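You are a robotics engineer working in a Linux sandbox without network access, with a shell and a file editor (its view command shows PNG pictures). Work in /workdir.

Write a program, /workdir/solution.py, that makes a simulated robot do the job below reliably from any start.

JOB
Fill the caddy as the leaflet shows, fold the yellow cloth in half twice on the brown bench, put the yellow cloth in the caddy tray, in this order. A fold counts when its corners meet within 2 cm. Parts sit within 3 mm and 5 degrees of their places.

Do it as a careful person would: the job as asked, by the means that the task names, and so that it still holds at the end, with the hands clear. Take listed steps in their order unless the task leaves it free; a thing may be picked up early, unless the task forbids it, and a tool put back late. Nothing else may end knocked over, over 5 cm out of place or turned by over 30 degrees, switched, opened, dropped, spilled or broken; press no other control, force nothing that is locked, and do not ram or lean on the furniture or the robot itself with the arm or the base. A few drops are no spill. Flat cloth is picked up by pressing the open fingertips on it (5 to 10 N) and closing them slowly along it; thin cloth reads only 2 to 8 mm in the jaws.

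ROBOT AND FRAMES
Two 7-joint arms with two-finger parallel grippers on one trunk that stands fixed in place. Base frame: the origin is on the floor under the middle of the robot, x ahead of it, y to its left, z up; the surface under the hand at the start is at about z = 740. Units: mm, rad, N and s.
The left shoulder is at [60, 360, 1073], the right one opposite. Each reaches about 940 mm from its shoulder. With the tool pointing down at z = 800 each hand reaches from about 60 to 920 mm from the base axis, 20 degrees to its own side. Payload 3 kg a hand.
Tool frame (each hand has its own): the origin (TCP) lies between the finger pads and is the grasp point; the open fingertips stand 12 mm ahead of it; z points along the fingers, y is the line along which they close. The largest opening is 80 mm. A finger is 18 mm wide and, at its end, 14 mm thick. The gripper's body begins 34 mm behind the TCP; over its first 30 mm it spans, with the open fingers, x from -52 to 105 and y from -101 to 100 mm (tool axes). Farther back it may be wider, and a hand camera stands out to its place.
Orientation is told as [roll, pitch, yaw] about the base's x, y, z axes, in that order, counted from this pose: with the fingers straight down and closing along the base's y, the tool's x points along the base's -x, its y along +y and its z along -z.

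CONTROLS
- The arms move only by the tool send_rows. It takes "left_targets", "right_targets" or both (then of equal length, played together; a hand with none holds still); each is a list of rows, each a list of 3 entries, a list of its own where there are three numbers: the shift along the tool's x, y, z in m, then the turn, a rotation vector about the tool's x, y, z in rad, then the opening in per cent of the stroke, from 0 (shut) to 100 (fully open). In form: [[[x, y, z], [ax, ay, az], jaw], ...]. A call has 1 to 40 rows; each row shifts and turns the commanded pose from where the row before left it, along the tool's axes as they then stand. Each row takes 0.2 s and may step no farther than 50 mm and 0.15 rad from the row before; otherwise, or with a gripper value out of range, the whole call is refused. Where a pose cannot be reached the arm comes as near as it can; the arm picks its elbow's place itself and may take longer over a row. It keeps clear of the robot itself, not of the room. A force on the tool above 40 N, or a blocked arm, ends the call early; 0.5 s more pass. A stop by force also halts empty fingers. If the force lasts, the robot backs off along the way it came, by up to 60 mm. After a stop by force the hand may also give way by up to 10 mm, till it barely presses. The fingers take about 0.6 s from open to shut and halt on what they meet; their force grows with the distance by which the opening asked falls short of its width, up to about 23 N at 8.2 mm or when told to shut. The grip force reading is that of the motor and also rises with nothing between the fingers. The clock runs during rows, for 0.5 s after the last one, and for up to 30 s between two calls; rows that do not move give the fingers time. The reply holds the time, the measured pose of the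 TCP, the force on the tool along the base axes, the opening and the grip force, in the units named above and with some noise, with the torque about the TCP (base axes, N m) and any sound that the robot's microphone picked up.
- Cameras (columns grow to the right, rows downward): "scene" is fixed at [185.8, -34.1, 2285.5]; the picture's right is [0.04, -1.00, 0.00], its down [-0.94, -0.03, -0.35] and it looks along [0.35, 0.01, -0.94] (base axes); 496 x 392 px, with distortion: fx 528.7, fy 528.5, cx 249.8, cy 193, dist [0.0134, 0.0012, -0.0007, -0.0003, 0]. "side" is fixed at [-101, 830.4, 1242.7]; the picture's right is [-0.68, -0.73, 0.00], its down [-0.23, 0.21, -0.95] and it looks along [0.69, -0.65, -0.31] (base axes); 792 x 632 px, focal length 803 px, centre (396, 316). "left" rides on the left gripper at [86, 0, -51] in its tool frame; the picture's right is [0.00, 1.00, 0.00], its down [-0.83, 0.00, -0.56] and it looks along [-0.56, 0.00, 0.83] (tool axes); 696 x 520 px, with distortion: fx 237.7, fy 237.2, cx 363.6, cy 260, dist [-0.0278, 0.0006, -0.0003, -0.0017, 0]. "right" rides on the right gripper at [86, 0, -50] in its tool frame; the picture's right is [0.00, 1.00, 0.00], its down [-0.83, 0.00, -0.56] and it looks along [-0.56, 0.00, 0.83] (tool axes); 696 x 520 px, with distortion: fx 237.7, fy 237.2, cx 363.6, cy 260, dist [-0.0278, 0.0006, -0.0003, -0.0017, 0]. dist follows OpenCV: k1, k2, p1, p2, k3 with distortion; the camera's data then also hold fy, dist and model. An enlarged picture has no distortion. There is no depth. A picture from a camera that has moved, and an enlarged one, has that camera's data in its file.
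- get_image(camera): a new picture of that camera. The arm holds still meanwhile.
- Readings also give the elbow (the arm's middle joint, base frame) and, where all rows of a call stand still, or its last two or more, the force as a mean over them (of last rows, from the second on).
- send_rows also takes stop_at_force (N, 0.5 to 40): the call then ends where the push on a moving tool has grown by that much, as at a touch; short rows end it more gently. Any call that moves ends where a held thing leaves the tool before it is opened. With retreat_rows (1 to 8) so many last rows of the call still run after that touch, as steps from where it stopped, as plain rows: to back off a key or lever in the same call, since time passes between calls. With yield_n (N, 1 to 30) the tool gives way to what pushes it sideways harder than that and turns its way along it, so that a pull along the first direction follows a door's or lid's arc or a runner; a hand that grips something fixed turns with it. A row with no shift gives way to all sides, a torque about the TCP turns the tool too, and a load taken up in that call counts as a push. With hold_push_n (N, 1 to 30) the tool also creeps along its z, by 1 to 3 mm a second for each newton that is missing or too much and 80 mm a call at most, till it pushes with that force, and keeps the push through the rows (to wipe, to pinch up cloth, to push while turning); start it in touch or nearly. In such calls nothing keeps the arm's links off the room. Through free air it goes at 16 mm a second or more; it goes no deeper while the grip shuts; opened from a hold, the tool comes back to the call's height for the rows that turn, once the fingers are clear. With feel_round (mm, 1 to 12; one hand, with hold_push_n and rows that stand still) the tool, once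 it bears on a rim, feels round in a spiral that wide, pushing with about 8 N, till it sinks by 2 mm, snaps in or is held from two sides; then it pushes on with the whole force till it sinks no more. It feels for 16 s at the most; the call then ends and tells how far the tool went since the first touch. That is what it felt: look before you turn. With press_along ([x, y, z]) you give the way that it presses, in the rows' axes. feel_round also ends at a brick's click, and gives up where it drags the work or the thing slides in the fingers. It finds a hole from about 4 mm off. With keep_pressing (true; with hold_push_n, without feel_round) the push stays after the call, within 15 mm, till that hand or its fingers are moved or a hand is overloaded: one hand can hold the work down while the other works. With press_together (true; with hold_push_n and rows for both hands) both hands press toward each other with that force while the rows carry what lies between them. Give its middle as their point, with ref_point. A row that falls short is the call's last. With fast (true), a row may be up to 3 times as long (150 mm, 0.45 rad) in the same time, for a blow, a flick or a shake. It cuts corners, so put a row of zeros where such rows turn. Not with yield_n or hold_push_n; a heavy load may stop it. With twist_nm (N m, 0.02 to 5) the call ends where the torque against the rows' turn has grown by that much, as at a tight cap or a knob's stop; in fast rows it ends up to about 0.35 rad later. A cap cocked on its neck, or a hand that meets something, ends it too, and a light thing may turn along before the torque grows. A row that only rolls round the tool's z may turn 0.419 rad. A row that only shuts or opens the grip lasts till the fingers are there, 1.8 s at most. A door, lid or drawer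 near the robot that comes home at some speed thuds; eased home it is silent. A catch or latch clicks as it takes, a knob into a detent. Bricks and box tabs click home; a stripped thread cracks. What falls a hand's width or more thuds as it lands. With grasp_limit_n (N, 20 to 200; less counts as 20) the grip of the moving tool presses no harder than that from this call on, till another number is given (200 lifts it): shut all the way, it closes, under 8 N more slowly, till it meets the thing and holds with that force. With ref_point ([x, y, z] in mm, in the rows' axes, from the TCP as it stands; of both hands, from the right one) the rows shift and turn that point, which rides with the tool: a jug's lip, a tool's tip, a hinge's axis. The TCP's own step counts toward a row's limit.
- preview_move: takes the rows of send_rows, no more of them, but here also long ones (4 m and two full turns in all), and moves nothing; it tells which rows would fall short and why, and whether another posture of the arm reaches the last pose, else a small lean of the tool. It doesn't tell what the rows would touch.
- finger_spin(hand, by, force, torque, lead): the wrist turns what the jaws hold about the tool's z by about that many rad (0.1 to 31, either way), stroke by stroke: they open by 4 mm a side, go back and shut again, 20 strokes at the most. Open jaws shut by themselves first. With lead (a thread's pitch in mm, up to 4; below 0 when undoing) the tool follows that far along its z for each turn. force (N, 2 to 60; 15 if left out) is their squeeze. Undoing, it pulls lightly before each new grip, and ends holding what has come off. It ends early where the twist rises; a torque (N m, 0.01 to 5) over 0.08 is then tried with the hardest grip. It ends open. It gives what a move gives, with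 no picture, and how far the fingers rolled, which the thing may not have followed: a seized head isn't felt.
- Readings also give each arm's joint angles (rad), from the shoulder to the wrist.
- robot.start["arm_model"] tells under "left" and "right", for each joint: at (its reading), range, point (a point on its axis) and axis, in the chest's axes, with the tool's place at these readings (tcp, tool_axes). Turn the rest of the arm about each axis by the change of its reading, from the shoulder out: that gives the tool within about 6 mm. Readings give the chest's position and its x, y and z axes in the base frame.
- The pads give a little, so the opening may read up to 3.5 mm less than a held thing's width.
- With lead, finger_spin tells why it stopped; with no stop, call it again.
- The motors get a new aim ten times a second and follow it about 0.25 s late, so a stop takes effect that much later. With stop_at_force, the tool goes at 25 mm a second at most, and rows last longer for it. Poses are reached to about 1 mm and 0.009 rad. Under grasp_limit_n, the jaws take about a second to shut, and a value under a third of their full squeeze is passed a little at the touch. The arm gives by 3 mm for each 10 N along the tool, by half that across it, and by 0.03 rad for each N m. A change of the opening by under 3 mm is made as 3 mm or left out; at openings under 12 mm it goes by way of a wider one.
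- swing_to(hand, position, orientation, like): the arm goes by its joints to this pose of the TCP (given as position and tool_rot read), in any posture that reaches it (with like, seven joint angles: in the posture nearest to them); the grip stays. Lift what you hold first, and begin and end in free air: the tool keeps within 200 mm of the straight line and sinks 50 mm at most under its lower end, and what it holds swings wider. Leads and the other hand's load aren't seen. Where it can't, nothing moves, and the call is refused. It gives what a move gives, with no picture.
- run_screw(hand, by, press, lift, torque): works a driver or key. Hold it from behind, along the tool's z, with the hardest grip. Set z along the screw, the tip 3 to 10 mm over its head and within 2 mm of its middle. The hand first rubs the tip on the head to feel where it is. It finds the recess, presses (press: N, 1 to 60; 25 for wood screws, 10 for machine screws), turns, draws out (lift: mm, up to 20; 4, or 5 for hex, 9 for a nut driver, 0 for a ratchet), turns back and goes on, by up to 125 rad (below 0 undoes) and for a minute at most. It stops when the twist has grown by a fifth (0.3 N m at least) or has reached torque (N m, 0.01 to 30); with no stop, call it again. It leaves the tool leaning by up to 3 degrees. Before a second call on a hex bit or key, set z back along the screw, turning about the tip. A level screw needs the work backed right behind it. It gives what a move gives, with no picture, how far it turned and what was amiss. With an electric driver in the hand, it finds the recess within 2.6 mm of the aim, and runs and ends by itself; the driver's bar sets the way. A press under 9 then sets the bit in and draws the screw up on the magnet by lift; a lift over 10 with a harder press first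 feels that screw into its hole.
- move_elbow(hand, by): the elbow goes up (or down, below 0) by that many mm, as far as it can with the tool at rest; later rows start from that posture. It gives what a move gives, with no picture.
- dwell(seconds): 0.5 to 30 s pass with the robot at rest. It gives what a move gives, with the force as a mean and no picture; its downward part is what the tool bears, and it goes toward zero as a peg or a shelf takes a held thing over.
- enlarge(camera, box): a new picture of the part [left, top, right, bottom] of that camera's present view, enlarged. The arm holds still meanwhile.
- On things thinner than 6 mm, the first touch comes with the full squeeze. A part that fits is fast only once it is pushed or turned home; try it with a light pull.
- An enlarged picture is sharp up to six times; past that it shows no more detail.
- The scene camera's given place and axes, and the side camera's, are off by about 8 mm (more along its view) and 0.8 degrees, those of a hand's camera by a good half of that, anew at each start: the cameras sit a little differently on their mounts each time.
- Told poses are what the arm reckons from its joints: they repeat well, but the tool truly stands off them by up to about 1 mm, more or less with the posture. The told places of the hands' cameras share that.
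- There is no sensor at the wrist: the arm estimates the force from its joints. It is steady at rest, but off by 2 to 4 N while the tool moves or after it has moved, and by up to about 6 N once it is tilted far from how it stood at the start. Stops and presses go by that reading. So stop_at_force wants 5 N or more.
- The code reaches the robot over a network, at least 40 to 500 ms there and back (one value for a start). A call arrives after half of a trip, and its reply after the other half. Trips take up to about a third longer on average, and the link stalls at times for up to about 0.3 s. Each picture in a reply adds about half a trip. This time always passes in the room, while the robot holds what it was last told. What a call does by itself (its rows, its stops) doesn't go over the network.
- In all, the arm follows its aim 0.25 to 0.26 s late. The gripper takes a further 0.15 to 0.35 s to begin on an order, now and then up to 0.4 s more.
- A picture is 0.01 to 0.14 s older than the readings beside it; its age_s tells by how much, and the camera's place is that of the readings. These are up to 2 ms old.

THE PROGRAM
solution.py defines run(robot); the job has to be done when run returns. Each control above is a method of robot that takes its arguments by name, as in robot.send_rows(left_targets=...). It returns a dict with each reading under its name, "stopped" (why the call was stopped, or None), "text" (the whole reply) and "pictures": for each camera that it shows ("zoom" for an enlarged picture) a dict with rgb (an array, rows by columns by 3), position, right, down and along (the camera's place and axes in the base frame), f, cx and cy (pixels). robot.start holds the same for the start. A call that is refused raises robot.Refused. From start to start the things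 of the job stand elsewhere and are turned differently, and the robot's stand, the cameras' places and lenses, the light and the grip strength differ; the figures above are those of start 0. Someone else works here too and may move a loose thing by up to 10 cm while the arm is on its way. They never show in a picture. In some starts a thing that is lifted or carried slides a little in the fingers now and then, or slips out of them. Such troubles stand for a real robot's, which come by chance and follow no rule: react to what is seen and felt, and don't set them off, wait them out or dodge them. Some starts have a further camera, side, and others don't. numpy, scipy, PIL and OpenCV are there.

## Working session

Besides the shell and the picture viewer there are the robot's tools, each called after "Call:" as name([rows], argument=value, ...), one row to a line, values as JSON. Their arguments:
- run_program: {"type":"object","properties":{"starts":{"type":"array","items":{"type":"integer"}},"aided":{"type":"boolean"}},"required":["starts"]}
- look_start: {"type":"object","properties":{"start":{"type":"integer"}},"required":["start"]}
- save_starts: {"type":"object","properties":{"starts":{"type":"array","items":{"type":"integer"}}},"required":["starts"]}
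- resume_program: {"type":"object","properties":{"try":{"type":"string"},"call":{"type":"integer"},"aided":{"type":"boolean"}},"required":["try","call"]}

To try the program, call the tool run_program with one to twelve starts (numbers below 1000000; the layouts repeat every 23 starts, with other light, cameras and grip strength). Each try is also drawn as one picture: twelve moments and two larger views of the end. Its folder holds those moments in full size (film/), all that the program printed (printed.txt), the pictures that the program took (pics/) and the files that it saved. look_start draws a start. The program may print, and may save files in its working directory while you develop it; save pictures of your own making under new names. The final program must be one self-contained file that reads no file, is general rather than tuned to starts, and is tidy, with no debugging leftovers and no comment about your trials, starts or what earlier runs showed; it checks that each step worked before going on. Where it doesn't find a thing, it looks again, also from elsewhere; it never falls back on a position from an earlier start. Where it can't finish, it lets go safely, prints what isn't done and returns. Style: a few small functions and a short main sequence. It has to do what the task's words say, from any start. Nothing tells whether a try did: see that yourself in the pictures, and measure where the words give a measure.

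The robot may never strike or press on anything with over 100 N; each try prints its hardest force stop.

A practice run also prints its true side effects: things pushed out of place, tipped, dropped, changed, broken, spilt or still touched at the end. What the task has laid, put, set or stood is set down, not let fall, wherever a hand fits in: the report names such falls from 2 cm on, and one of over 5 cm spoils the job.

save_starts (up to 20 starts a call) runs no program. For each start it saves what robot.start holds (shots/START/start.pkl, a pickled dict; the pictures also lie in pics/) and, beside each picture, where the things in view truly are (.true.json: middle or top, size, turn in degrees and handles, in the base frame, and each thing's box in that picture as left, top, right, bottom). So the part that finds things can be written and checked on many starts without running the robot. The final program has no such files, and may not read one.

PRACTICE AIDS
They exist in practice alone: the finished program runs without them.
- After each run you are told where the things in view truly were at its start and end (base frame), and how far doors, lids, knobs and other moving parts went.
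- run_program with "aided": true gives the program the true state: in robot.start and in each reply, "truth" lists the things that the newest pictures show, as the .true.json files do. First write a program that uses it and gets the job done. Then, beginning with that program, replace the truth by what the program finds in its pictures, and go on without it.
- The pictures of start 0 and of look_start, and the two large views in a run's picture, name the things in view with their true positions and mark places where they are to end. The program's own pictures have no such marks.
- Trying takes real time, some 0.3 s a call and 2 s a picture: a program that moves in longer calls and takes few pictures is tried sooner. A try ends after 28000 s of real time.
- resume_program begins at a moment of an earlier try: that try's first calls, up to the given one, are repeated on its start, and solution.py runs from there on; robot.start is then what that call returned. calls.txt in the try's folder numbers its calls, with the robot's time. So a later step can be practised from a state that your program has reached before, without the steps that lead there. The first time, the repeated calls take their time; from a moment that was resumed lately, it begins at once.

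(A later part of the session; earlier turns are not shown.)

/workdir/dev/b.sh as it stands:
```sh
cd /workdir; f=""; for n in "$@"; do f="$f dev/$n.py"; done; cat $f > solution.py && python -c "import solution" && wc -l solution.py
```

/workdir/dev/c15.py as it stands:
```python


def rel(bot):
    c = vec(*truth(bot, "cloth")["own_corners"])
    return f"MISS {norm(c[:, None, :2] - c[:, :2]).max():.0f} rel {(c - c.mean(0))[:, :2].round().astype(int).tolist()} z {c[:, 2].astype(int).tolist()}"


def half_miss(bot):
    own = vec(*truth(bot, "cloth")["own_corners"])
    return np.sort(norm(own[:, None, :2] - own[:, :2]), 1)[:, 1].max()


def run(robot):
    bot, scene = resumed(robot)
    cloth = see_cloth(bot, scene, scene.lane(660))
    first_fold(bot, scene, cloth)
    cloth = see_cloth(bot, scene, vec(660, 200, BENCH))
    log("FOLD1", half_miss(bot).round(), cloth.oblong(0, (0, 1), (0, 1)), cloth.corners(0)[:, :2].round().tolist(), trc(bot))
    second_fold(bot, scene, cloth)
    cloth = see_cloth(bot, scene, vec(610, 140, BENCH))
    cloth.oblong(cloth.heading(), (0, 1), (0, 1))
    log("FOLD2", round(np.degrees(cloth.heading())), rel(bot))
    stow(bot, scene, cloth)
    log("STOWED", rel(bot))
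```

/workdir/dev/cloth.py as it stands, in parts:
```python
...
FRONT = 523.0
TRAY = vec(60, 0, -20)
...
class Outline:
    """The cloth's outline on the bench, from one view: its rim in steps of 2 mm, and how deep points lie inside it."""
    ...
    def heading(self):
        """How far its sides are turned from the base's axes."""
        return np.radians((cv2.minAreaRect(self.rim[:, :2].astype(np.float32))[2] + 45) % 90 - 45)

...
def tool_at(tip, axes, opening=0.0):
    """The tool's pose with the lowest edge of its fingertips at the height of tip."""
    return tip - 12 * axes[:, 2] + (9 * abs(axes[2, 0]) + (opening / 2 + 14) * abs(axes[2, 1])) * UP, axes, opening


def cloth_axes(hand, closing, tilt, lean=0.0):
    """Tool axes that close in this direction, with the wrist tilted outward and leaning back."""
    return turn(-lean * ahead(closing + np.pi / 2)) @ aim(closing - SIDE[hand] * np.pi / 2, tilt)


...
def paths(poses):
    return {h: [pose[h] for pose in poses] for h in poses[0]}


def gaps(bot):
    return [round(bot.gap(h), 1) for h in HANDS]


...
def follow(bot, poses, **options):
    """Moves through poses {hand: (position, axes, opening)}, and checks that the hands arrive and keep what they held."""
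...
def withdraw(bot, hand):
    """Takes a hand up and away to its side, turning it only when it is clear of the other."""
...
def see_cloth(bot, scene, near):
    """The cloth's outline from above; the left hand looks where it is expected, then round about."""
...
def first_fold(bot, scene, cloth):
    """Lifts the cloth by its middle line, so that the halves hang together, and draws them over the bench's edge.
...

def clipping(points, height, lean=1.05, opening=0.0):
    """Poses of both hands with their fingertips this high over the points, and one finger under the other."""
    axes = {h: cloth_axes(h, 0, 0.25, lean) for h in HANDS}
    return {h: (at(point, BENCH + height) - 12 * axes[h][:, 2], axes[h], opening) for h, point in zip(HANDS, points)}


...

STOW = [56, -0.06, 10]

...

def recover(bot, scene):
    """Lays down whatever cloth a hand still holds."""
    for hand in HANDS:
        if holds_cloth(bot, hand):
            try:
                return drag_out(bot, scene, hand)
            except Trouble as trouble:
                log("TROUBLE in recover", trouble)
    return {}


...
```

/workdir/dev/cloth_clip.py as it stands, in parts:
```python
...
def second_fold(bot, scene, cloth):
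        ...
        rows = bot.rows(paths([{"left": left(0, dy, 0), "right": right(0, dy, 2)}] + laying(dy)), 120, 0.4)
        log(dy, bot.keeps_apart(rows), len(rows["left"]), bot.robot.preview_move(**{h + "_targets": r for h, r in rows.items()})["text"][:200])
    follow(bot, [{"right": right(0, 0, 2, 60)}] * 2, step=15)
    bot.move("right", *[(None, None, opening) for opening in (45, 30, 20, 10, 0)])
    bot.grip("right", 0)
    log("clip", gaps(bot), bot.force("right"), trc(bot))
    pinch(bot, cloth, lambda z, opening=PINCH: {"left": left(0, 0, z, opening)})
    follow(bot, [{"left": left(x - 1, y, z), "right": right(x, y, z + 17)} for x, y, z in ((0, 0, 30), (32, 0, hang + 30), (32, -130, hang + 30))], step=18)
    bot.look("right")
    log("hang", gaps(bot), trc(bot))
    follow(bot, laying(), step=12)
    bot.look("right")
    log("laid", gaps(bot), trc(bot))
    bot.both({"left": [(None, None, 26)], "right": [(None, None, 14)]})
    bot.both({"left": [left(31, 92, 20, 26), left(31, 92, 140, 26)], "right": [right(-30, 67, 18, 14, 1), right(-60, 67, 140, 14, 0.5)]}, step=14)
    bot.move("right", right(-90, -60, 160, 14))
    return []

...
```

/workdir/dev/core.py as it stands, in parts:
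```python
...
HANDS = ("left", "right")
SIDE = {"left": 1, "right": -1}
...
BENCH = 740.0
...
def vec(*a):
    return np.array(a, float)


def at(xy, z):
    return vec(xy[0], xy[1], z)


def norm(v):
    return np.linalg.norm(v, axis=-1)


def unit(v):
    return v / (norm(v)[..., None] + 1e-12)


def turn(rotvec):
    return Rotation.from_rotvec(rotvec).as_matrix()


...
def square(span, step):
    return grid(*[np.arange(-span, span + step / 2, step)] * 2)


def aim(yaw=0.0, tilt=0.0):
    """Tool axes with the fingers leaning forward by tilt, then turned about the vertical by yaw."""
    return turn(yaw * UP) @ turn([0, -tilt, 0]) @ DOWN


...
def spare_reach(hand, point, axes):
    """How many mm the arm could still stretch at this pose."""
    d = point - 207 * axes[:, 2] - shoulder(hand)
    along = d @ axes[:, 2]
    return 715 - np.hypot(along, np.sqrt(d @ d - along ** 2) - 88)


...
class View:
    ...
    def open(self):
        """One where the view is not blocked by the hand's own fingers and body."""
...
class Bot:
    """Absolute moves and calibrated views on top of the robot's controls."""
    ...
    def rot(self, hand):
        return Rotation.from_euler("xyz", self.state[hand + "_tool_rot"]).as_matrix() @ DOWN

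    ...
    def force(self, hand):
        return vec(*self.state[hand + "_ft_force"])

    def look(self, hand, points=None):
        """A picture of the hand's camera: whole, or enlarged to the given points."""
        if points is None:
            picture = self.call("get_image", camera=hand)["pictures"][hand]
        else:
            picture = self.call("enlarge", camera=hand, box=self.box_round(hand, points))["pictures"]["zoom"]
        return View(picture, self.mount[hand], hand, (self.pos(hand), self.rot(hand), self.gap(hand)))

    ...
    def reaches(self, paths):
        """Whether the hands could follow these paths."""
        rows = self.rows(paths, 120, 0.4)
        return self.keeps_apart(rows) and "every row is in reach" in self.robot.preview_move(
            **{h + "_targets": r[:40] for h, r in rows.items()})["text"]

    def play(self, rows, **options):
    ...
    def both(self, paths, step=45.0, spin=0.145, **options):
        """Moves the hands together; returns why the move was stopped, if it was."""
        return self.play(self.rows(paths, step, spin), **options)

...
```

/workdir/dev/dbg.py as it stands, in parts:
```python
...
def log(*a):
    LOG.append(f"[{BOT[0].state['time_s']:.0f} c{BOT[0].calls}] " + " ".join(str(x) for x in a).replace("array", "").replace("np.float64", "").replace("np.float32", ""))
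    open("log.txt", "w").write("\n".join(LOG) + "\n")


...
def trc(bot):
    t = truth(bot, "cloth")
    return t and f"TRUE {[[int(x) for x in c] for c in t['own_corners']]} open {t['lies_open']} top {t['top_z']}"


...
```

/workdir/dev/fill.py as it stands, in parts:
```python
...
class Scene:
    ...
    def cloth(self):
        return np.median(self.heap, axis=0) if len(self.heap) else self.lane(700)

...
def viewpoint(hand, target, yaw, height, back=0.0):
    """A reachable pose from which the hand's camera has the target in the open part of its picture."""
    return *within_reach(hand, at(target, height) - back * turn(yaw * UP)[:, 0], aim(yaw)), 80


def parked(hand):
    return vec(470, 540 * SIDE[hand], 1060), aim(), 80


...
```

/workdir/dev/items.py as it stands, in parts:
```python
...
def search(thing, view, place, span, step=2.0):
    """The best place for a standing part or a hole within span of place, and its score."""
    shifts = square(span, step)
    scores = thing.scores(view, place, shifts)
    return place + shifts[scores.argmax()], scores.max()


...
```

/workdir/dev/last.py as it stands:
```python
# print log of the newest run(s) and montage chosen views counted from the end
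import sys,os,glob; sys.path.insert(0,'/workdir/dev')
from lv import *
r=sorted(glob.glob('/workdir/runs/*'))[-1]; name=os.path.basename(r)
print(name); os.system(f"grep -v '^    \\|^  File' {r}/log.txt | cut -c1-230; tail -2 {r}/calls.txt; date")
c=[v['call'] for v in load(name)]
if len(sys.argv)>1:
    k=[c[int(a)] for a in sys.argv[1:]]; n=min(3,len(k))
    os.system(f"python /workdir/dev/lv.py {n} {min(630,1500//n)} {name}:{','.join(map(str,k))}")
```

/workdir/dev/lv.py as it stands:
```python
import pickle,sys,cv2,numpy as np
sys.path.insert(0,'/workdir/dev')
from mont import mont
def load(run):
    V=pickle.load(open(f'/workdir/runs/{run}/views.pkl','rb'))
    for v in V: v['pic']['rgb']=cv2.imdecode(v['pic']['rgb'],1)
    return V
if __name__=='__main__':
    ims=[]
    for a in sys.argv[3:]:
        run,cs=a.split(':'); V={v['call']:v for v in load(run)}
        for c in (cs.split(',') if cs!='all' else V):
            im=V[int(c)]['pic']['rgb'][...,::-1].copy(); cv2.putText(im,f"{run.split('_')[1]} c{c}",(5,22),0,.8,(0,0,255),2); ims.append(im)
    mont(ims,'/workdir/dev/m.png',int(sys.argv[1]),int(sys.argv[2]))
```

```bash
cd /workdir
cat > dev/p3.py <<'E'


def run(robot):
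    bot = Bot(robot)
    bot.both({h: [parked(h)] for h in HANDS})
    for y0 in (180, 100, 20, -60):
        for lean in (0.7, 0.87, 1.05):
            out = []
            for hand in HANDS:
                row = ""
                for tilt in (-0.2, 0.0, 0.15, 0.3, 0.5, 0.7):
                    y = y0 + 60 * SIDE[hand]
                    def p(x, dy, z, l):
                        axes = cloth_axes(hand, 0, tilt, l)
                        return vec(x, y + dy * SIDE[hand], BENCH + z) - 12 * axes[:, 2], axes, 60
                    rows = bot.rows({hand: [p(480, 60, 150, 0.6), p(470, 0, 8, lean), p(518, 0, 2, lean)]}, 120, 0.4)
                    text = robot.preview_move(**{h + "_targets": r for h, r in rows.items()})["text"]
                    ok = "every row is in reach" in text
                    m = re.search(r"joint ([\d, ]+) at", text)
                    row += f" {tilt}:" + ("OK" if ok else m.group(1).replace(" ", "") if m else "x")
                out.append(row)
            log(y0, lean, "L", out[0], "  R", out[1])
    log(text)
    log({k: [j["range"] for j in v["joints"]] if "joints" in v else list(v) for k, v in robot.start["arm_model"].items()})
E
sh dev/b.sh core items fill cloth p3 dbg
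```

```text
1559 solution.py
```

Call:
run_program(starts=[1], aided=true)

```text
start 1: the program ran to its end; ended at 15 s after 145 calls; force stops 0; side effects: none; picture: runs/055_start1/film.png
truly, at the start (base frame, mm): door oil bottle middle [587.0, 335.0, 790.0], turned 36.0 degrees; round wax brush middle [849.0, 415.0, 800.0], turned -83.0 degrees; touch-up pen middle [739.0, 313.0, 796.0], turned -101.0 degrees; small wax tin middle [785.0, 642.0, 761.0], turned 128.0 degrees; filler stick middle [945.0, 463.0, 779.0], turned -108.0 degrees; lock graphite puffer middle [665.0, 331.0, 788.0], turned -121.0 degrees; yellow cloth middle [746.0, 227.0, 760.0], its own corners [[691.0, 232.0, 741.0], [744.0, 120.0, 741.0], [753.0, 212.0, 796.0], [802.0, 356.0, 741.0]], 25% lying open; brown bench top [871.0, 150.0, 740.0], turned -90.0 degrees; caddy tray top [790.0, -170.0, 748.0], turned -90.0 degrees; plywood caddy middle [730.0, -170.0, 762.0], turned -90.0 degrees
truly, at the end (base frame, mm): door oil bottle middle [587.0, 335.0, 790.0], turned 36.0 degrees; round wax brush middle [849.0, 415.0, 800.0], turned -83.0 degrees; touch-up pen middle [739.0, 313.0, 796.0], turned -101.0 degrees; small wax tin middle [785.0, 642.0, 761.0], turned 128.0 degrees; filler stick middle [945.0, 463.0, 779.0], turned -108.0 degrees; lock graphite puffer middle [665.0, 331.0, 788.0], turned -121.0 degrees; yellow cloth middle [746.0, 227.0, 760.0], its own corners [[691.0, 232.0, 741.0], [744.0, 120.0, 741.0], [753.0, 212.0, 796.0], [802.0, 356.0, 741.0]], 25% lying open; brown bench top [871.0, 150.0, 740.0], turned -90.0 degrees; caddy tray top [790.0, -170.0, 748.0], turned -90.0 degrees
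```

```bash
cd /workdir; cat runs/055*/log.txt | cut -c1-500
```

```text
[3 c1] 180 0.7 L  -0.2:OK 0.0:OK 0.15:OK 0.3:OK 0.5:OK 0.7:OK   R  -0.2:OK 0.0:OK 0.15:OK 0.3:OK 0.5:OK 0.7:OK
[3 c1] 180 0.87 L  -0.2:OK 0.0:OK 0.15:5 0.3:2,5 0.5:OK 0.7:OK   R  -0.2:OK 0.0:OK 0.15:OK 0.3:OK 0.5:OK 0.7:2,5
[3 c1] 180 1.05 L  -0.2:OK 0.0:OK 0.15:5 0.3:5,7 0.5:2,5 0.7:2,5   R  -0.2:OK 0.0:OK 0.15:OK 0.3:OK 0.5:OK 0.7:2,5
[3 c1] 100 0.7 L  -0.2:OK 0.0:OK 0.15:OK 0.3:OK 0.5:OK 0.7:OK   R  -0.2:OK 0.0:OK 0.15:OK 0.3:OK 0.5:OK 0.7:OK
[3 c1] 100 0.87 L  -0.2:OK 0.0:OK 0.15:OK 0.3:5 0.5:5,7 0.7:OK   R  -0.2:OK 0.0:OK 0.15:OK 0.3:OK 0.5:5 0.7:5
[3 c1] 100 1.05 L  -0.2:OK 0.0:OK 0.15:OK 0.3:5 0.5:5,7 0.7:5,7   R  -0.2:OK 0.0:OK 0.15:OK 0.3:OK 0.5:5 0.7:5
[3 c1] 20 0.7 L  -0.2:OK 0.0:OK 0.15:OK 0.3:OK 0.5:OK 0.7:OK   R  -0.2:OK 0.0:OK 0.15:OK 0.3:OK 0.5:OK 0.7:OK
[3 c1] 20 0.87 L  -0.2:OK 0.0:OK 0.15:OK 0.3:OK 0.5:5 0.7:5,7   R  -0.2:OK 0.0:OK 0.15:OK 0.3:OK 0.5:5 0.7:5,7
[3 c1] 20 1.05 L  -0.2:OK 0.0:OK 0.15:OK 0.3:OK 0.5:5 0.7:5,7   R  -0.2:OK 0.0:OK 0.15:OK 0.3:OK 0.5:5 0.7:5,7
[3 c1] -60 0.7 L  -0.2:OK 0.0:OK 0.15:OK 0.3:OK 0.5:OK 0.7:OK   R  -0.2:OK 0.0:OK 0.15:OK 0.3:OK 0.5:OK 0.7:OK
[3 c1] -60 0.87 L  -0.2:OK 0.0:OK 0.15:OK 0.3:OK 0.5:x 0.7:5,7   R  -0.2:OK 0.0:OK 0.15:OK 0.3:2,5 0.5:5,7 0.7:OK
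[3 c1] -60 1.05 L  -0.2:OK 0.0:OK 0.15:OK 0.3:OK 0.5:5 0.7:5,7   R  -0.2:OK 0.0:OK 0.15:OK 0.3:x 0.5:5,7 0.7:5,7
[3 c1] right hand would fall short: row 9, 10 (row 9: joint 5, 7 at its end (1 is at the shoulder); short by 38.0 mm and 0.105 rad; another posture of the arm reaches the last pose)
[3 c1] {'left': ['at', 'range', 'point', 'axis', 'slides', 'tcp', 'tool_axes'], 'right': ['at', 'range', 'point', 'axis', 'slides', 'tcp', 'tool_axes']}
[3 c1] real 109
```

```bash
cd /workdir; python - <<'E'
s=open('dev/cloth.py').read()
a=s.index('def clipping'); b=s.index('STOW = [')
new='''def clipping(points, height, lean, opening=0.0):
    """Poses of both hands, leaning back, with the tips of their lower fingers this high over the points."""
    axes = {h: cloth_axes(h, 0, 0.15, lean) for h in HANDS}
    shift = opening / 2 * vec(np.cos(lean), 0, np.sin(lean))
    return {h: (at(point, BENCH + height) + shift - 12 * axes[h][:, 2], axes[h], opening) for h, point in zip(HANDS, points)}


def second_fold(bot, scene, cloth):
    """Takes the overhanging corners by their faces, draws the cloth onto the bench other end last, and lays them back on that end."""
    corners = cloth.corners(0)
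    sides = unit(corners[[3, 2]] - corners[:2])
    depth = (FRONT - 5 - corners[:2, :1]) / sides[:, :1]
    clips = corners[:2] + depth * sides + vec((0, -18, 0), (0, 18, 0))
    apart = (clips[0] - clips[1]) / 2 * vec((0, 1, 0), (0, -1, 0))
    log("clips", clips[:, :2].round().tolist(), depth.ravel())
    lane = max(scene.caddy[1] + 295, 10)

    def line(x):
        return vec(FRONT + x, lane, 0) + apart

    def approach(lean):
        return [clipping(clips - [60, 0, 0] + 1.5 * apart, 150, 0.4, 64), clipping(clips - [55, 0, 0], -28, lean, 64), clipping(clips, -28, lean, 64)]

    follow(bot, approach(0)[:1])
    for lean in (1.0, 0.9, 0.8, 0.7, 0.6):
        log(lean, bot.reaches(paths(approach(lean))), re.findall(r"\\(row.*", bot.robot.preview_move(**{h + "_targets": r for h, r in bot.rows(paths(approach(lean)), 120, 0.4).items()})["text"]))
    lean = next(lean for lean in (0.8, 0.7, 0.6) if bot.reaches(paths(approach(lean))))
    follow(bot, approach(lean)[1:2] * 2)
    follow(bot, approach(lean)[2:] + [clipping(clips, 4, lean, 64)] * 2, step=12)
    bot.look("left")
    log("scooped", lean, bot.state["left_joint angles"], bot.state["right_joint angles"], trc(bot))
    follow(bot, [clipping(clips, 4, lean, opening) for opening in (52, 40, 28, 16, 8, 0, 0, 0)])
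    bot.look("left")
    log("clip", gaps(bot), bot.force("left"), bot.force("right"), trc(bot))
    follow(bot, [clipping(clips, 40, lean), clipping(clips - [20, 0, 0], 200, 0.4), clipping(line(-70), 280, 0.3)] + [clipping(line(-70), 200, 0.3)] * 3, step=20, spin=0.1)
    log("hang", gaps(bot), trc(bot))
    follow(bot, [clipping(line(150), 90, 0.4), clipping(line(270), 50, 0.4)], step=18)
    log("drawn", gaps(bot), trc(bot))
    follow(bot, [clipping(line(175), 135, 0.3)] * 2, step=14)
    view = bot.look("left")
    under = Outline(view, line(80).mean(0)).corners(0)[:2]
    log("apex", under[:, :2].round().tolist(), trc(bot))
    goal = under + depth * [1, 0, 0]
    goal = goal.mean(0) + norm(apart[0]) * unit(goal - goal[::-1])
    follow(bot, [clipping(goal + [70, 0, 0], 90, 0.6), clipping(goal + [20, 0, 0], 45, lean), clipping(goal, 18, lean), clipping(goal, 18, lean)], step=12, spin=0.08)
    bot.look("left")
    log("laid", gaps(bot), trc(bot))
    follow(bot, [clipping(goal, 18, lean, 14)] * 4)
    follow(bot, [clipping(goal - [45, 0, 0], 18, lean, 14)], step=10)
    follow(bot, [clipping(goal - [60, 0, 0] + 1.5 * apart, 150, 0.4, 14)])
    return {}


'''
open('dev/cloth.py','w').write(s[:a]+new+s[b:])
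s=open('dev/c15.py').read()
s=s.replace("""    cloth = see_cloth(bot, scene, scene.lane(660))
    first_fold(bot, scene, cloth)
""","")
open('dev/c16.py','w').write(s)
E
sh dev/b.sh core items fill cloth r1 m0 c16 dbg
```

```text
1580 solution.py
```

Call:
resume_program(try="runs/054_start1", call=98, aided=true)

```text
start 1: the program ran to its end; ended at 236 s after 28 calls; force stops 1, the hardest at 44 N; side effects: ck oil on the floor; ck brush on the floor; ck pen on the floor; ck filler on the floor; ck graphite on the floor; ck cloth is still touched; picture: runs/056_start1/film.png
truly, at the start (base frame, mm): door oil bottle middle [587.0, 335.0, 790.0], turned 36.0 degrees; round wax brush middle [849.0, 415.0, 800.0], turned -83.0 degrees; touch-up pen middle [739.0, 313.0, 796.0], turned -101.0 degrees; small wax tin middle [785.0, 642.0, 761.0], turned 128.0 degrees; filler stick middle [945.0, 463.0, 779.0], turned -108.0 degrees; lock graphite puffer middle [665.0, 331.0, 788.0], turned -121.0 degrees; yellow cloth middle [746.0, 227.0, 760.0], its own corners [[691.0, 232.0, 741.0], [744.0, 120.0, 741.0], [753.0, 212.0, 796.0], [802.0, 356.0, 741.0]], 25% lying open; brown bench top [871.0, 150.0, 740.0], turned -90.0 degrees; caddy tray top [790.0, -170.0, 748.0], turned -90.0 degrees; plywood caddy middle [730.0, -170.0, 762.0], turned -90.0 degrees
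truly, at the end (base frame, mm): door oil bottle middle [292.0, 572.0, 20.0], turned 84.0 degrees; round wax brush middle [481.0, 565.0, 11.0], turned -88.0 degrees; small wax tin middle [785.0, 642.0, 761.0], turned 128.0 degrees; lock graphite puffer middle [-143.0, 1057.0, 12.0], turned -58.0 degrees; yellow cloth middle [658.0, 14.0, 762.0], its own corners [[629.0, 24.0, 793.0], [630.0, 27.0, 793.0], [618.0, 155.0, 741.0], [614.0, 150.0, 743.0]], 32% lying open; brown bench top [871.0, 150.0, 740.0], turned -90.0 degrees; caddy tray top [777.0, -161.0, 748.0], turned -87.0 degrees; plywood caddy middle [717.0, -163.0, 762.0], turned -87.0 degrees; leaflet middle [1034.0, 186.0, 873.0], turned -94.0 degrees
after the stop); the commanded pose is now the measured one
```

```bash
cd /workdir; python dev/last.py
```

```text
[202 c5] SEEN 0.52 True TRUE [[504, 255, 728], [503, 256, 746], [817, 242, 742], [813, 234, 741]] open 0.51 top 754.0
[202 c5] oblong [152.07 315.64 159.87 315.45] 1.045
[202 c5] FOLD1 9.0 False [[504.0, 259.0], [500.0, 107.0], [815.0, 85.0], [819.0, 245.0]] TRUE [[504, 255, 728], [503, 256, 746], [817, 242, 742], [813, 234, 741]] open 0.51 top 754.0
[202 c5] clips [[518.0, 240.0], [518.0, 123.0]] [14.03 18.18]
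[206 c6] 1.0 False ['(row 3: joint 5 at its end (1 is at the shoulder); short by 56.0 mm and 0.192 rad; no clear posture reaches the last pose from here; it does with the tool turned by [0.035, 0.262, -0.017] rad about the base ax
[206 c6] 0.9 False ['(row 3: joint 5 at its end (1 is at the shoulder); short by 39.0 mm and 0.105 rad; no clear posture reaches the last pose from here; it does with the tool turned by [0.035, 0.262, -0.017] rad about the base ax
[206 c6] 0.8 False ['(row 3: joint 5 at its end (1 is at the shoulder); short by 14.0 mm and 0.035 rad; another posture of the arm reaches the last pose)']
[206 c6] 0.7 True []
[206 c6] 0.6 True []
[214 c9] scooped 0.7 [1.951, -1.162, -2.058, 2.47, -2.604, 0.749, 0.222] [1.384, 0.951, -0.73, 1.813, -1.292, -0.072, 0.747] TRUE [[512, 255, 761], [513, 254, 771], [817, 242, 742], [813, 234, 741]] open 0.5 top 771.0
[217 c11] clip [3.9, 15.1] [ 1.7 -1.5  7.9] [ 0.5  1.6 -1.5] TRUE [[505, 253, 763], [506, 256, 764], [811, 245, 741], [810, 235, 741]] open 0.5 top 764.0
[222 c12] hang [2.8, 15.1] TRUE [[448, 198, 960], [449, 201, 959], [451, 182, 647], [439, 175, 647]] open 0.06 top 963.0
[227 c13] drawn [2.8, 15.1] TRUE [[785, 195, 812], [786, 198, 812], [533, 192, 741], [533, 186, 743]] open 0.44 top 815.0
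[230 c15] apex [[533.0, 195.0], [739.0, -275.0]] TRUE [[692, 196, 896], [693, 198, 896], [533, 192, 741], [533, 186, 743]] open 0.3 top 898.0
[236 c16] STOPPED stopped in row 24 (right hand): the force on the tool passed its limit at 44 N (the readings are from after the stop); the commanded pose is now the measured one
[236 c16] SHORT {'left': (([635.1,  13.9, 785. ]), ([620.76,  15.  , 767.08])), 'right': (([686.4, -92.1, 803.8]), ([668.26, -95.13, 767.08]))} []
[236 c16] Traceback (most recent call last):
<run_path>.Trouble: a hand did not get there: stopped in row 24 (right hand): the force on the tool passed its limit at 44 N (the readings are from after the stop); the commanded pose is now the measured one

[236 c16] real 164
125 230.3 s get_image
126 235.7 s send_rows
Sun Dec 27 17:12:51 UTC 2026
056_start1
```

```bash
cd /workdir; python dev/last.py -3 -2 -1 > /dev/null; python - <<'E'
import cv2,glob
f=sorted(glob.glob('/workdir/runs/056_start1/film/*'))
print(f)
E
```

```text
['/workdir/runs/056_start1/film/00_141s.png', '/workdir/runs/056_start1/film/01_151s.png', '/workdir/runs/056_start1/film/02_162s.png', '/workdir/runs/056_start1/film/03_162s.png', '/workdir/runs/056_start1/film/04_172s.png', '/workdir/runs/056_start1/film/05_182s.png', '/workdir/runs/056_start1/film/06_194s.png', '/workdir/runs/056_start1/film/07_206s.png', '/workdir/runs/056_start1/film/08_222s.png', '/workdir/runs/056_start1/film/09_222s.png', '/workdir/runs/056_start1/film/10_236s.png', '/workdir/runs/056_start1/film/11_236s.png']
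```

View /workdir/dev/m.png

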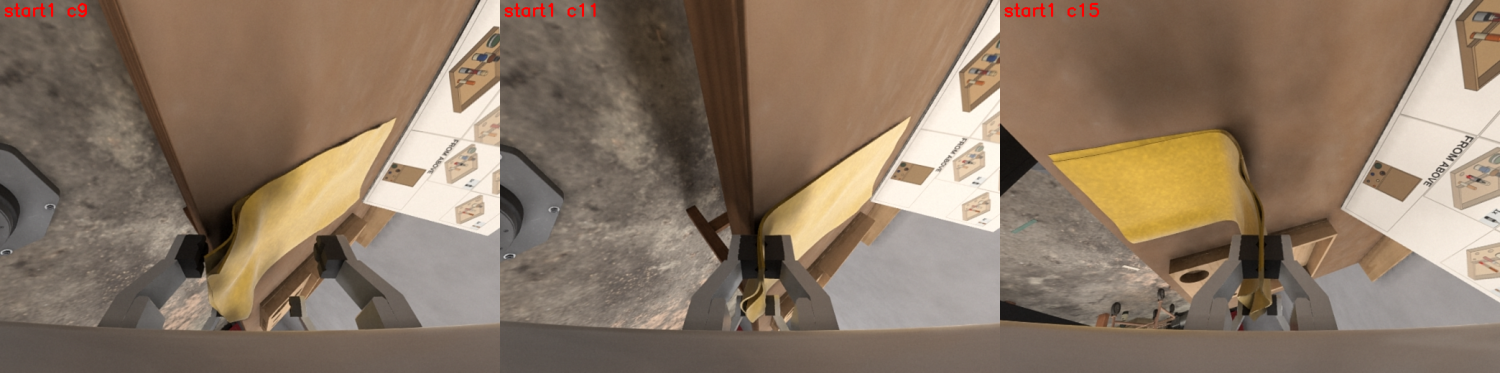

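View /workdir/runs/056_start1/film.png

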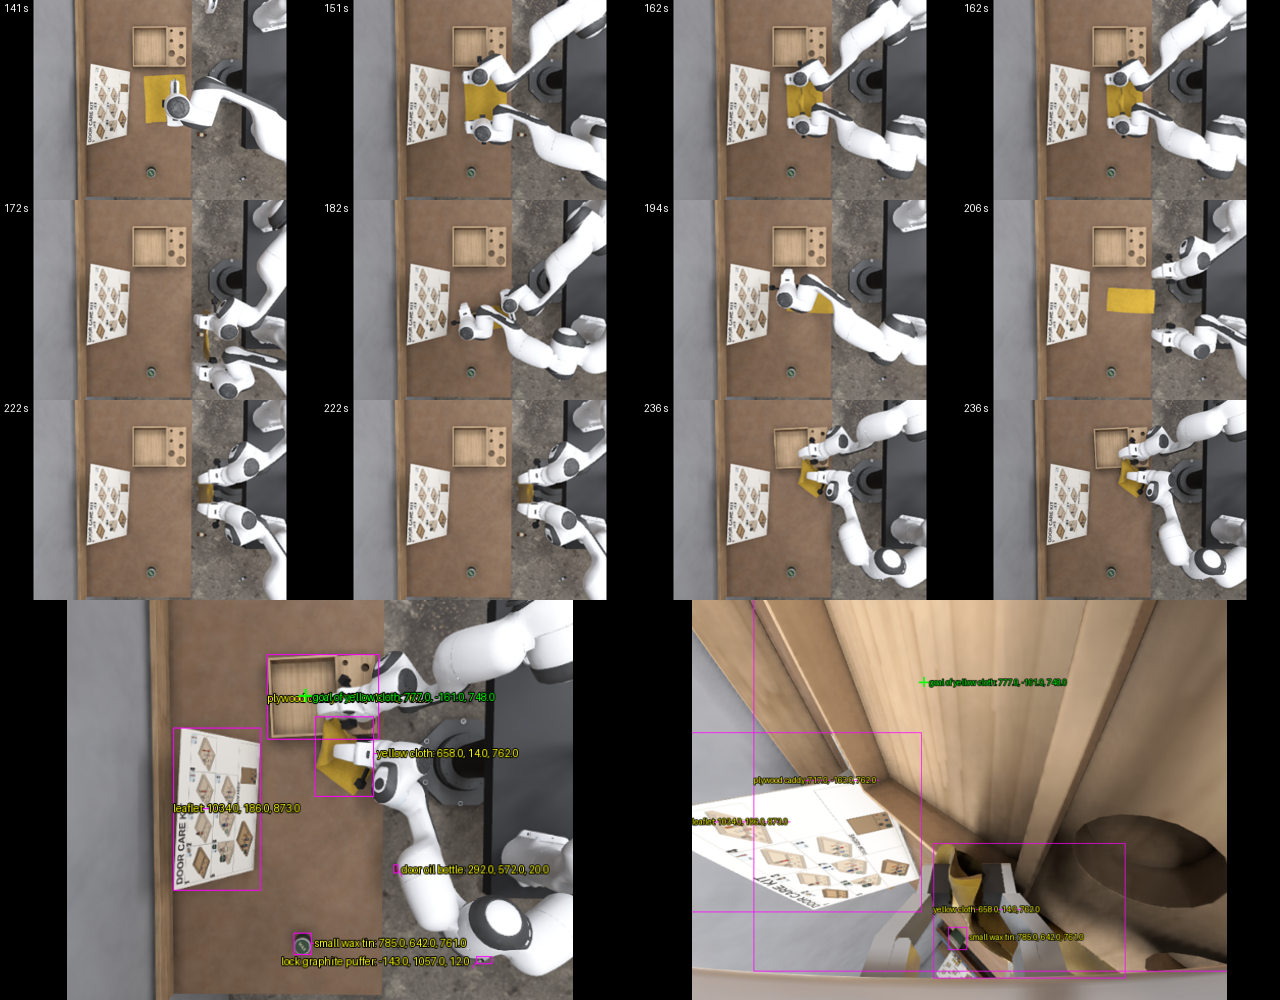

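```bash
cd /workdir
python - <<'E'
s=open('dev/cloth.py').read()
s=s.replace("vec((0, -18, 0), (0, 18, 0))","vec((0, -16, 0), (0, 32, 0))")
s=s.replace("""    for lean in (1.0, 0.9, 0.8, 0.7, 0.6):
        log(lean, bot.reaches(paths(approach(lean))), re.findall(r"\\(row.*", bot.robot.preview_move(**{h + "_targets": r for h, r in bot.rows(paths(approach(lean)), 120, 0.4).items()})["text"]))
""","")
s=s.replace("for lean in (0.8, 0.7, 0.6) if","for lean in (0.7, 0.6, 0.5) if")
s=s.replace("Outline(view, line(80).mean(0)).corners(0)[:2]","Outline(view, line(-10).mean(0), reach=115).corners(0)[:2]")
s=s.replace("goal = under + depth * [1, 0, 0]","goal = under + depth * [1, 0, 0] + vec((0, -16, 0), (0, 32, 0))")
s=s.replace("""    follow(bot, [clipping(goal, 18, lean, 14)] * 4)
    follow(bot, [clipping(goal - [45, 0, 0], 18, lean, 14)], step=10)
    follow(bot, [clipping(goal - [60, 0, 0] + 1.5 * apart, 150, 0.4, 14)])
""","""    follow(bot, [clipping(goal, 18, lean, 28)] * 4)
    follow(bot, [clipping(goal - [50, 0, 0], 14, lean, 28)], step=10)
    bot.look("left")
    follow(bot, [clipping(goal - [60, 0, 0] + 1.5 * apart, 150, 0.4, 28)])
""")
s=s.replace("""    bot.look("left")
    log("scooped\"""","""    bot.look("right")
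    log("scooped\"""").replace("""    bot.look("left")
    log("clip",""","""    bot.look("right")
    log("clip",""")
open('dev/cloth.py','w').write(s)
E
sh dev/b.sh core items fill cloth r1 m0 c16 dbg
```

```text
1579 solution.py
```

Call:
resume_program(try="runs/054_start1", call=98, aided=true)

```text
start 1: the program ran to its end; ended at 291 s after 43 calls; force stops 0; side effects: ck oil on the floor; ck brush on the floor; ck pen on the floor; ck filler on the floor; ck graphite on the floor; picture: runs/057_start1/film.png
truly, at the start (base frame, mm): door oil bottle middle [587.0, 335.0, 790.0], turned 36.0 degrees; round wax brush middle [849.0, 415.0, 800.0], turned -83.0 degrees; touch-up pen middle [739.0, 313.0, 796.0], turned -101.0 degrees; small wax tin middle [785.0, 642.0, 761.0], turned 128.0 degrees; filler stick middle [945.0, 463.0, 779.0], turned -108.0 degrees; lock graphite puffer middle [665.0, 331.0, 788.0], turned -121.0 degrees; yellow cloth middle [746.0, 227.0, 760.0], its own corners [[691.0, 232.0, 741.0], [744.0, 120.0, 741.0], [753.0, 212.0, 796.0], [802.0, 356.0, 741.0]], 25% lying open; brown bench top [871.0, 150.0, 740.0], turned -90.0 degrees; caddy tray top [790.0, -170.0, 748.0], turned -90.0 degrees; plywood caddy middle [730.0, -170.0, 762.0], turned -90.0 degrees
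truly, at the end (base frame, mm): door oil bottle middle [292.0, 572.0, 20.0], turned 84.0 degrees; round wax brush middle [481.0, 565.0, 11.0], turned -88.0 degrees; touch-up pen middle [-1378.0, -184.0, 8.0], turned -36.0 degrees; small wax tin middle [785.0, 642.0, 761.0], turned 128.0 degrees; yellow cloth middle [783.0, -166.0, 752.0], its own corners [[838.0, -82.0, 753.0], [836.0, -79.0, 757.0], [864.0, -92.0, 749.0], [848.0, -82.0, 751.0]], 28% lying open; brown bench top [871.0, 150.0, 740.0], turned -90.0 degrees; caddy tray top [790.0, -170.0, 748.0], turned -90.0 degrees; plywood caddy middle [730.0, -170.0, 762.0], turned -90.0 degrees; leaflet middle [1034.0, 186.0, 873.0], turned -94.0 degrees
```

```bash
cd /workdir; python dev/last.py 2 3 5 6 8 -2
```

```text
[202 c5] SEEN 0.52 True TRUE [[504, 255, 728], [503, 256, 746], [817, 242, 742], [813, 234, 741]] open 0.51 top 754.0
[202 c5] oblong [150.83 317.15 158.34 316.85] 1.049
[202 c5] FOLD1 9.0 False [[504.0, 259.0], [499.0, 108.0], [815.0, 85.0], [820.0, 243.0]] TRUE [[504, 255, 728], [503, 256, 746], [817, 242, 742], [813, 234, 741]] open 0.51 top 754.0
[202 c5] clips [[518.0, 242.0], [518.0, 139.0]] [14.02 19.4 ]
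[213 c9] scooped 0.7 [1.957, -1.143, -2.065, 2.466, -2.613, 0.73, 0.239] [1.353, 0.935, -0.667, 1.798, -1.213, -0.017, 0.654] TRUE [[510, 255, 761], [513, 254, 770], [817, 242, 742], [813, 234, 741]] open 0.49 top 770.0
[215 c11] clip [3.9, 3.1] [ 2.7 -1.6  7.2] [3.3 0.2 8.3] TRUE [[505, 252, 762], [506, 255, 763], [810, 244, 742], [809, 235, 741]] open 0.5 top 773.0
[220 c12] hang [2.8, 2.8] TRUE [[448, 189, 959], [449, 191, 959], [445, 185, 646], [436, 177, 646]] open 0.06 top 966.0
[225 c13] drawn [2.8, 2.8] TRUE [[784, 186, 809], [785, 189, 809], [532, 199, 741], [532, 192, 743]] open 0.44 top 818.0
[228 c15] apex [[533.0, 202.0], [521.0, 45.0]] TRUE [[693, 188, 896], [694, 190, 896], [532, 199, 741], [532, 192, 743]] open 0.3 top 903.0
[233 c17] laid [2.8, 2.8] TRUE [[533, 193, 775], [533, 195, 776], [532, 199, 741], [532, 192, 743]] open 0.24 top 783.0
[246 c25] SEEN 0.27 True TRUE [[518, 196, 742], [518, 198, 750], [532, 199, 741], [532, 192, 743]] open 0.26 top 761.0
[246 c25] oblong [157.16 163.21 167.12 161.29] 1.019
[246 c25] FOLD2 -3 MISS 15 rel [[-7, 0], [-7, 2], [7, 3], [7, -4]] z [742, 750, 741, 743]
[246 c25] stow -2.7499414795575534 [679.07 115.83 742.  ] 0.1
[257 c29] pressed [ 0.96  1.04 -0.23] [-5.  -3.2 10.4] [-0.39, -0.26, -0.13] TRUE [[518, 196, 742], [517, 198, 750], [532, 199, 741], [532, 192, 743]] open 0.26 top 764.0
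[262 c31] shut [80.1, 8.4] [2.42 2.19 3.55] [ 4.8 -0.6  9. ] TRUE [[495, 173, 740], [494, 175, 748], [510, 180, 741], [511, 172, 743]] open 0.24 top 771.0
[266 c32] hang [80.1, 5.6] TRUE [[616, 179, 797], [585, 180, 805], [625, 190, 802], [624, 180, 800]] open 0.08 top 962.0
[276 c34] hang [80.1, 4.5] TRUE [[842, 8, 811], [840, 22, 814], [864, -6, 817], [847, 1, 811]] open 0.09 top 975.0
[283 c36] laid [80.1, 4.5] TRUE [[838, -82, 753], [836, -79, 757], [864, -92, 749], [848, -83, 751]] open 0.25 top 787.0
[290 c42] CLOSE TRUE [[838, -82, 753], [836, -79, 757], [864, -92, 749], [848, -82, 751]] open 0.28 top 770.0
[290 c42] END TRUE [[838, -82, 753], [836, -79, 757], [864, -92, 749], [848, -82, 751]] open 0.28 top 770.0
[290 c42] STOWED MISS 31 rel [[-8, 2], [-10, 5], [18, -8], [2, 2]] z [753, 757, 749, 751]
[290 c42] real 328
140 290.4 s send_rows
141 290.5 s enlarge
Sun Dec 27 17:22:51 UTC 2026
057_start1
```

View /workdir/dev/m.png

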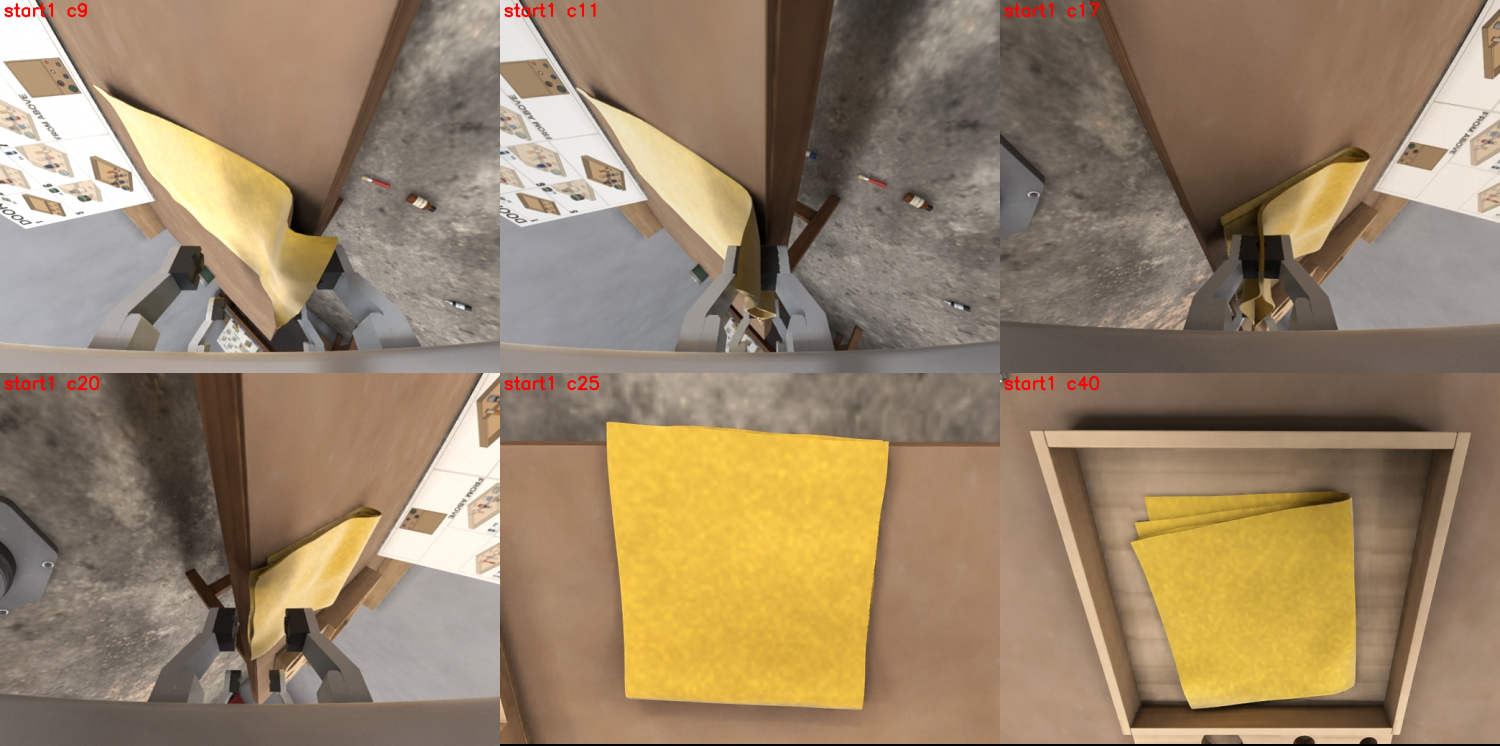

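```bash
cd /workdir
grep -n "enlarge\|get_image" runs/057_start1/calls.txt | tail -8
```

```text
110:110 215.1 s get_image
114:114 228.2 s get_image
116:116 232.8 s get_image
119:119 235.9 s get_image
123:123 245.7 s get_image
124:124 246.0 s enlarge
139:139 288.8 s enlarge
141:141 290.5 s enlarge
```

```bash
cd /workdir; python - <<'E'
s=open('dev/cloth.py').read()
s=s.replace("goal = under + depth * [1, 0, 0] +","goal = under + (depth + 13) * [1, 0, 0] +")
a=s.index('STOW = ['); b=s.index('def recover')
new='''STOW = [45]


def stow(bot, scene, cloth):
    """Slides the folded cloth out over the bench's edge, takes all its layers beside the open corner, and draws it over the tray's left wall."""
    corners, inset = cloth.corners(cloth.heading()), STOW[0]
    near, tray = corners[:2].mean(0), scene.caddy + scene.caddy_axes @ TRAY
    slide = near[0] - FRONT + 24

    def over(height, x=0.0):
        return {"right": tool_at(at(near, BENCH + height) + [42 + x, 0, 0], aim(), 80)}

    def clip(x, height, lean, opening=0.0):
        axes = cloth_axes("right", 0, 0, lean)
        tip = vec(FRONT + x, corners[0, 1] - inset, BENCH + height)
        return {"right": (tip + opening / 2 * vec(np.cos(lean), 0, np.sin(lean)) - 12 * axes[:, 2], axes, opening)}

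    def into(y, z, lean, opening=0.0):
        axes = turn([lean, 0, 0]) @ aim(np.pi, -tilt)
        return {"right": (tray + [inset - 80, y, z] + opening / 2 * vec(0, np.cos(lean), np.sin(lean)) - 12 * axes[:, 2], axes, opening)}

    for tilt in np.arange(0.0, 0.3, 0.05):
        if min(spare_reach("right", *p["right"][:2]) for p in (into(175, 200, 0.1), into(-70, 16, 0.25))) > 12:
            break
    log("stow", corners[:2, :2].round().tolist(), tilt)
    withdraw(bot, "left")
    follow(bot, [over(150)] * 2)
    follow(bot, [over(16)] * 2, step=30)
    shift = bot.rot("right").T @ vec(-slide / 12000, 0, 0)
    bot.play({"right": [[(shift * (7 < k < 20)).tolist(), [0, 0, 0], 100] for k in range(22)]}, hold_push_n=20)
    follow(bot, [over(30, -slide), over(120, -slide), clip(-60, 120, 0.4, 64)])
    bot.look("right")
    log("slid", trc(bot))
    lean = 0.8
    follow(bot, [clip(-60, -28, lean, 64)] * 2)
    follow(bot, [clip(-5, -28, lean, 64)] + [clip(-5, 4, lean, 64)] * 2, step=12)
    follow(bot, [clip(-5, 4, lean, opening) for opening in (52, 40, 28, 16, 8, 0, 0, 0)])
    bot.look("right")
    log("clip", gaps(bot), trc(bot))
    follow(bot, [clip(-5, 40, lean), clip(20, 210, 0.1), into(190, 205, 0.1)] + [into(190, 205, 0.1)] * 3, step=18, spin=0.11)
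    bot.look("right")
    log("hang", gaps(bot), trc(bot))
    follow(bot, [into(190, 150, 0.1), into(130, 115, 0.15), into(70, 78, 0.2), into(-5, 36, 0.25), into(-48, 17, 0.25), into(-48, 17, 0.25)], step=12)
    bot.look("right")
    log("laid", gaps(bot), trc(bot))
    follow(bot, [into(-48, 17, 0.25, 22)] * 4)
    follow(bot, [into(-72, 30, 0.25, 22), into(-85, 60, 0.25, 22), into(-85, 160, 0.1, 22)], step=10)
    follow(bot, [{"right": viewpoint("right", tray + [20, 0, 0], np.pi, 1000, 60)}] * 2)
    bot.look("right", tray + square(130, 130))
    log("END", trc(bot))


'''
open('dev/cloth.py','w').write(s[:a]+new+s[b:])
E
sh dev/b.sh core items fill cloth r1 m0 c16 dbg
```

```text
1581 solution.py
```

Call:
resume_program(try="runs/054_start1", call=98, aided=true)

```text
start 1: the program ran to its end; ended at 265 s after 31 calls; force stops 0; side effects: ck oil on the floor; ck brush on the floor; ck pen on the floor; ck filler on the floor; ck graphite on the floor; picture: runs/058_start1/film.png
truly, at the start (base frame, mm): door oil bottle middle [587.0, 335.0, 790.0], turned 36.0 degrees; round wax brush middle [849.0, 415.0, 800.0], turned -83.0 degrees; touch-up pen middle [739.0, 313.0, 796.0], turned -101.0 degrees; small wax tin middle [785.0, 642.0, 761.0], turned 128.0 degrees; filler stick middle [945.0, 463.0, 779.0], turned -108.0 degrees; lock graphite puffer middle [665.0, 331.0, 788.0], turned -121.0 degrees; yellow cloth middle [746.0, 227.0, 760.0], its own corners [[691.0, 232.0, 741.0], [744.0, 120.0, 741.0], [753.0, 212.0, 796.0], [802.0, 356.0, 741.0]], 25% lying open; brown bench top [871.0, 150.0, 740.0], turned -90.0 degrees; caddy tray top [790.0, -170.0, 748.0], turned -90.0 degrees; plywood caddy middle [730.0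, -170.0, 762.0], turned -90.0 degrees
truly, at the end (base frame, mm): door oil bottle middle [292.0, 572.0, 20.0], turned 84.0 degrees; round wax brush middle [481.0, 565.0, 11.0], turned -88.0 degrees; small wax tin middle [785.0, 642.0, 761.0], turned 128.0 degrees; lock graphite puffer middle [-143.0, 1057.0, 12.0], turned -58.0 degrees; yellow cloth middle [571.0, 106.0, 744.0], its own corners [[493.0, 169.0, 734.0], [494.0, 172.0, 745.0], [502.0, 183.0, 733.0], [500.0, 176.0, 735.0]], 26% lying open; brown bench top [871.0, 150.0, 740.0], turned -90.0 degrees; caddy tray top [790.0, -170.0, 748.0], turned -90.0 degrees; plywood caddy middle [730.0, -170.0, 762.0], turned -90.0 degrees
opped}")
<run_path>.Trouble: a hand did not get there: None
```

```bash
cd /workdir; python dev/last.py -6 -5 -4 -3 -2 -1
```

```text
[202 c5] SEEN 0.52 True TRUE [[504, 255, 728], [503, 256, 746], [817, 242, 742], [813, 234, 741]] open 0.51 top 754.0
[202 c5] oblong [152.28 315.6  159.6  315.79] 1.044
[202 c5] FOLD1 9.0 False [[504.0, 259.0], [500.0, 107.0], [815.0, 85.0], [820.0, 244.0]] TRUE [[504, 255, 728], [503, 256, 746], [817, 242, 742], [813, 234, 741]] open 0.51 top 754.0
[202 c5] clips [[518.0, 242.0], [518.0, 138.0]] [13.89 18.12]
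[214 c9] scooped 0.7 [1.95, -1.155, -2.063, 2.466, -2.618, 0.733, 0.229] [1.347, 0.937, -0.667, 1.794, -1.211, -0.024, 0.651] TRUE [[512, 255, 760], [513, 254, 770], [817, 242, 742], [813, 234, 741]] open 0.49 top 770.0
[216 c11] clip [2.8, 3.4] [ 3.2 -2.5 12.1] [2.6 1.1 6.5] TRUE [[504, 243, 766], [503, 248, 768], [804, 240, 742], [803, 232, 741]] open 0.49 top 773.0
[221 c12] hang [2.8, 3.4] TRUE [[447, 177, 960], [447, 182, 962], [453, 176, 650], [450, 168, 649]] open 0.06 top 968.0
[227 c13] drawn [2.8, 3.4] TRUE [[783, 178, 812], [783, 183, 813], [543, 182, 741], [541, 175, 743]] open 0.42 top 821.0
[230 c15] apex [[542.0, 183.0], [541.0, 26.0]] TRUE [[691, 177, 898], [691, 183, 900], [543, 182, 741], [541, 175, 743]] open 0.28 top 907.0
[234 c17] laid [2.8, 3.4] TRUE [[554, 166, 777], [553, 171, 779], [543, 182, 741], [541, 175, 743]] open 0.25 top 788.0
[247 c25] SEEN 0.27 True TRUE [[535, 168, 745], [538, 171, 751], [543, 182, 741], [541, 175, 743]] open 0.27 top 765.0
[247 c25] oblong [158.98 156.75 161.41 154.82] 1.065
[247 c25] FOLD2 1 MISS 16 rel [[-4, -6], [-1, -3], [4, 8], [2, 1]] z [745, 751, 741, 743]
[247 c25] stow [[544.0, 183.0], [547.0, 25.0]] 0.0
[265 c30] SHORT {'right': (([483. , 138.4, 871.3]), ([487.8 , 138.48, 883.51]))} []
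[265 c30] Traceback (most recent call last):
<run_path>.Trouble: a hand did not get there: None

[265 c30] real 177
128 260.9 s send_rows
129 264.9 s send_rows
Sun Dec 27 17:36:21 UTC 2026
058_start1
```

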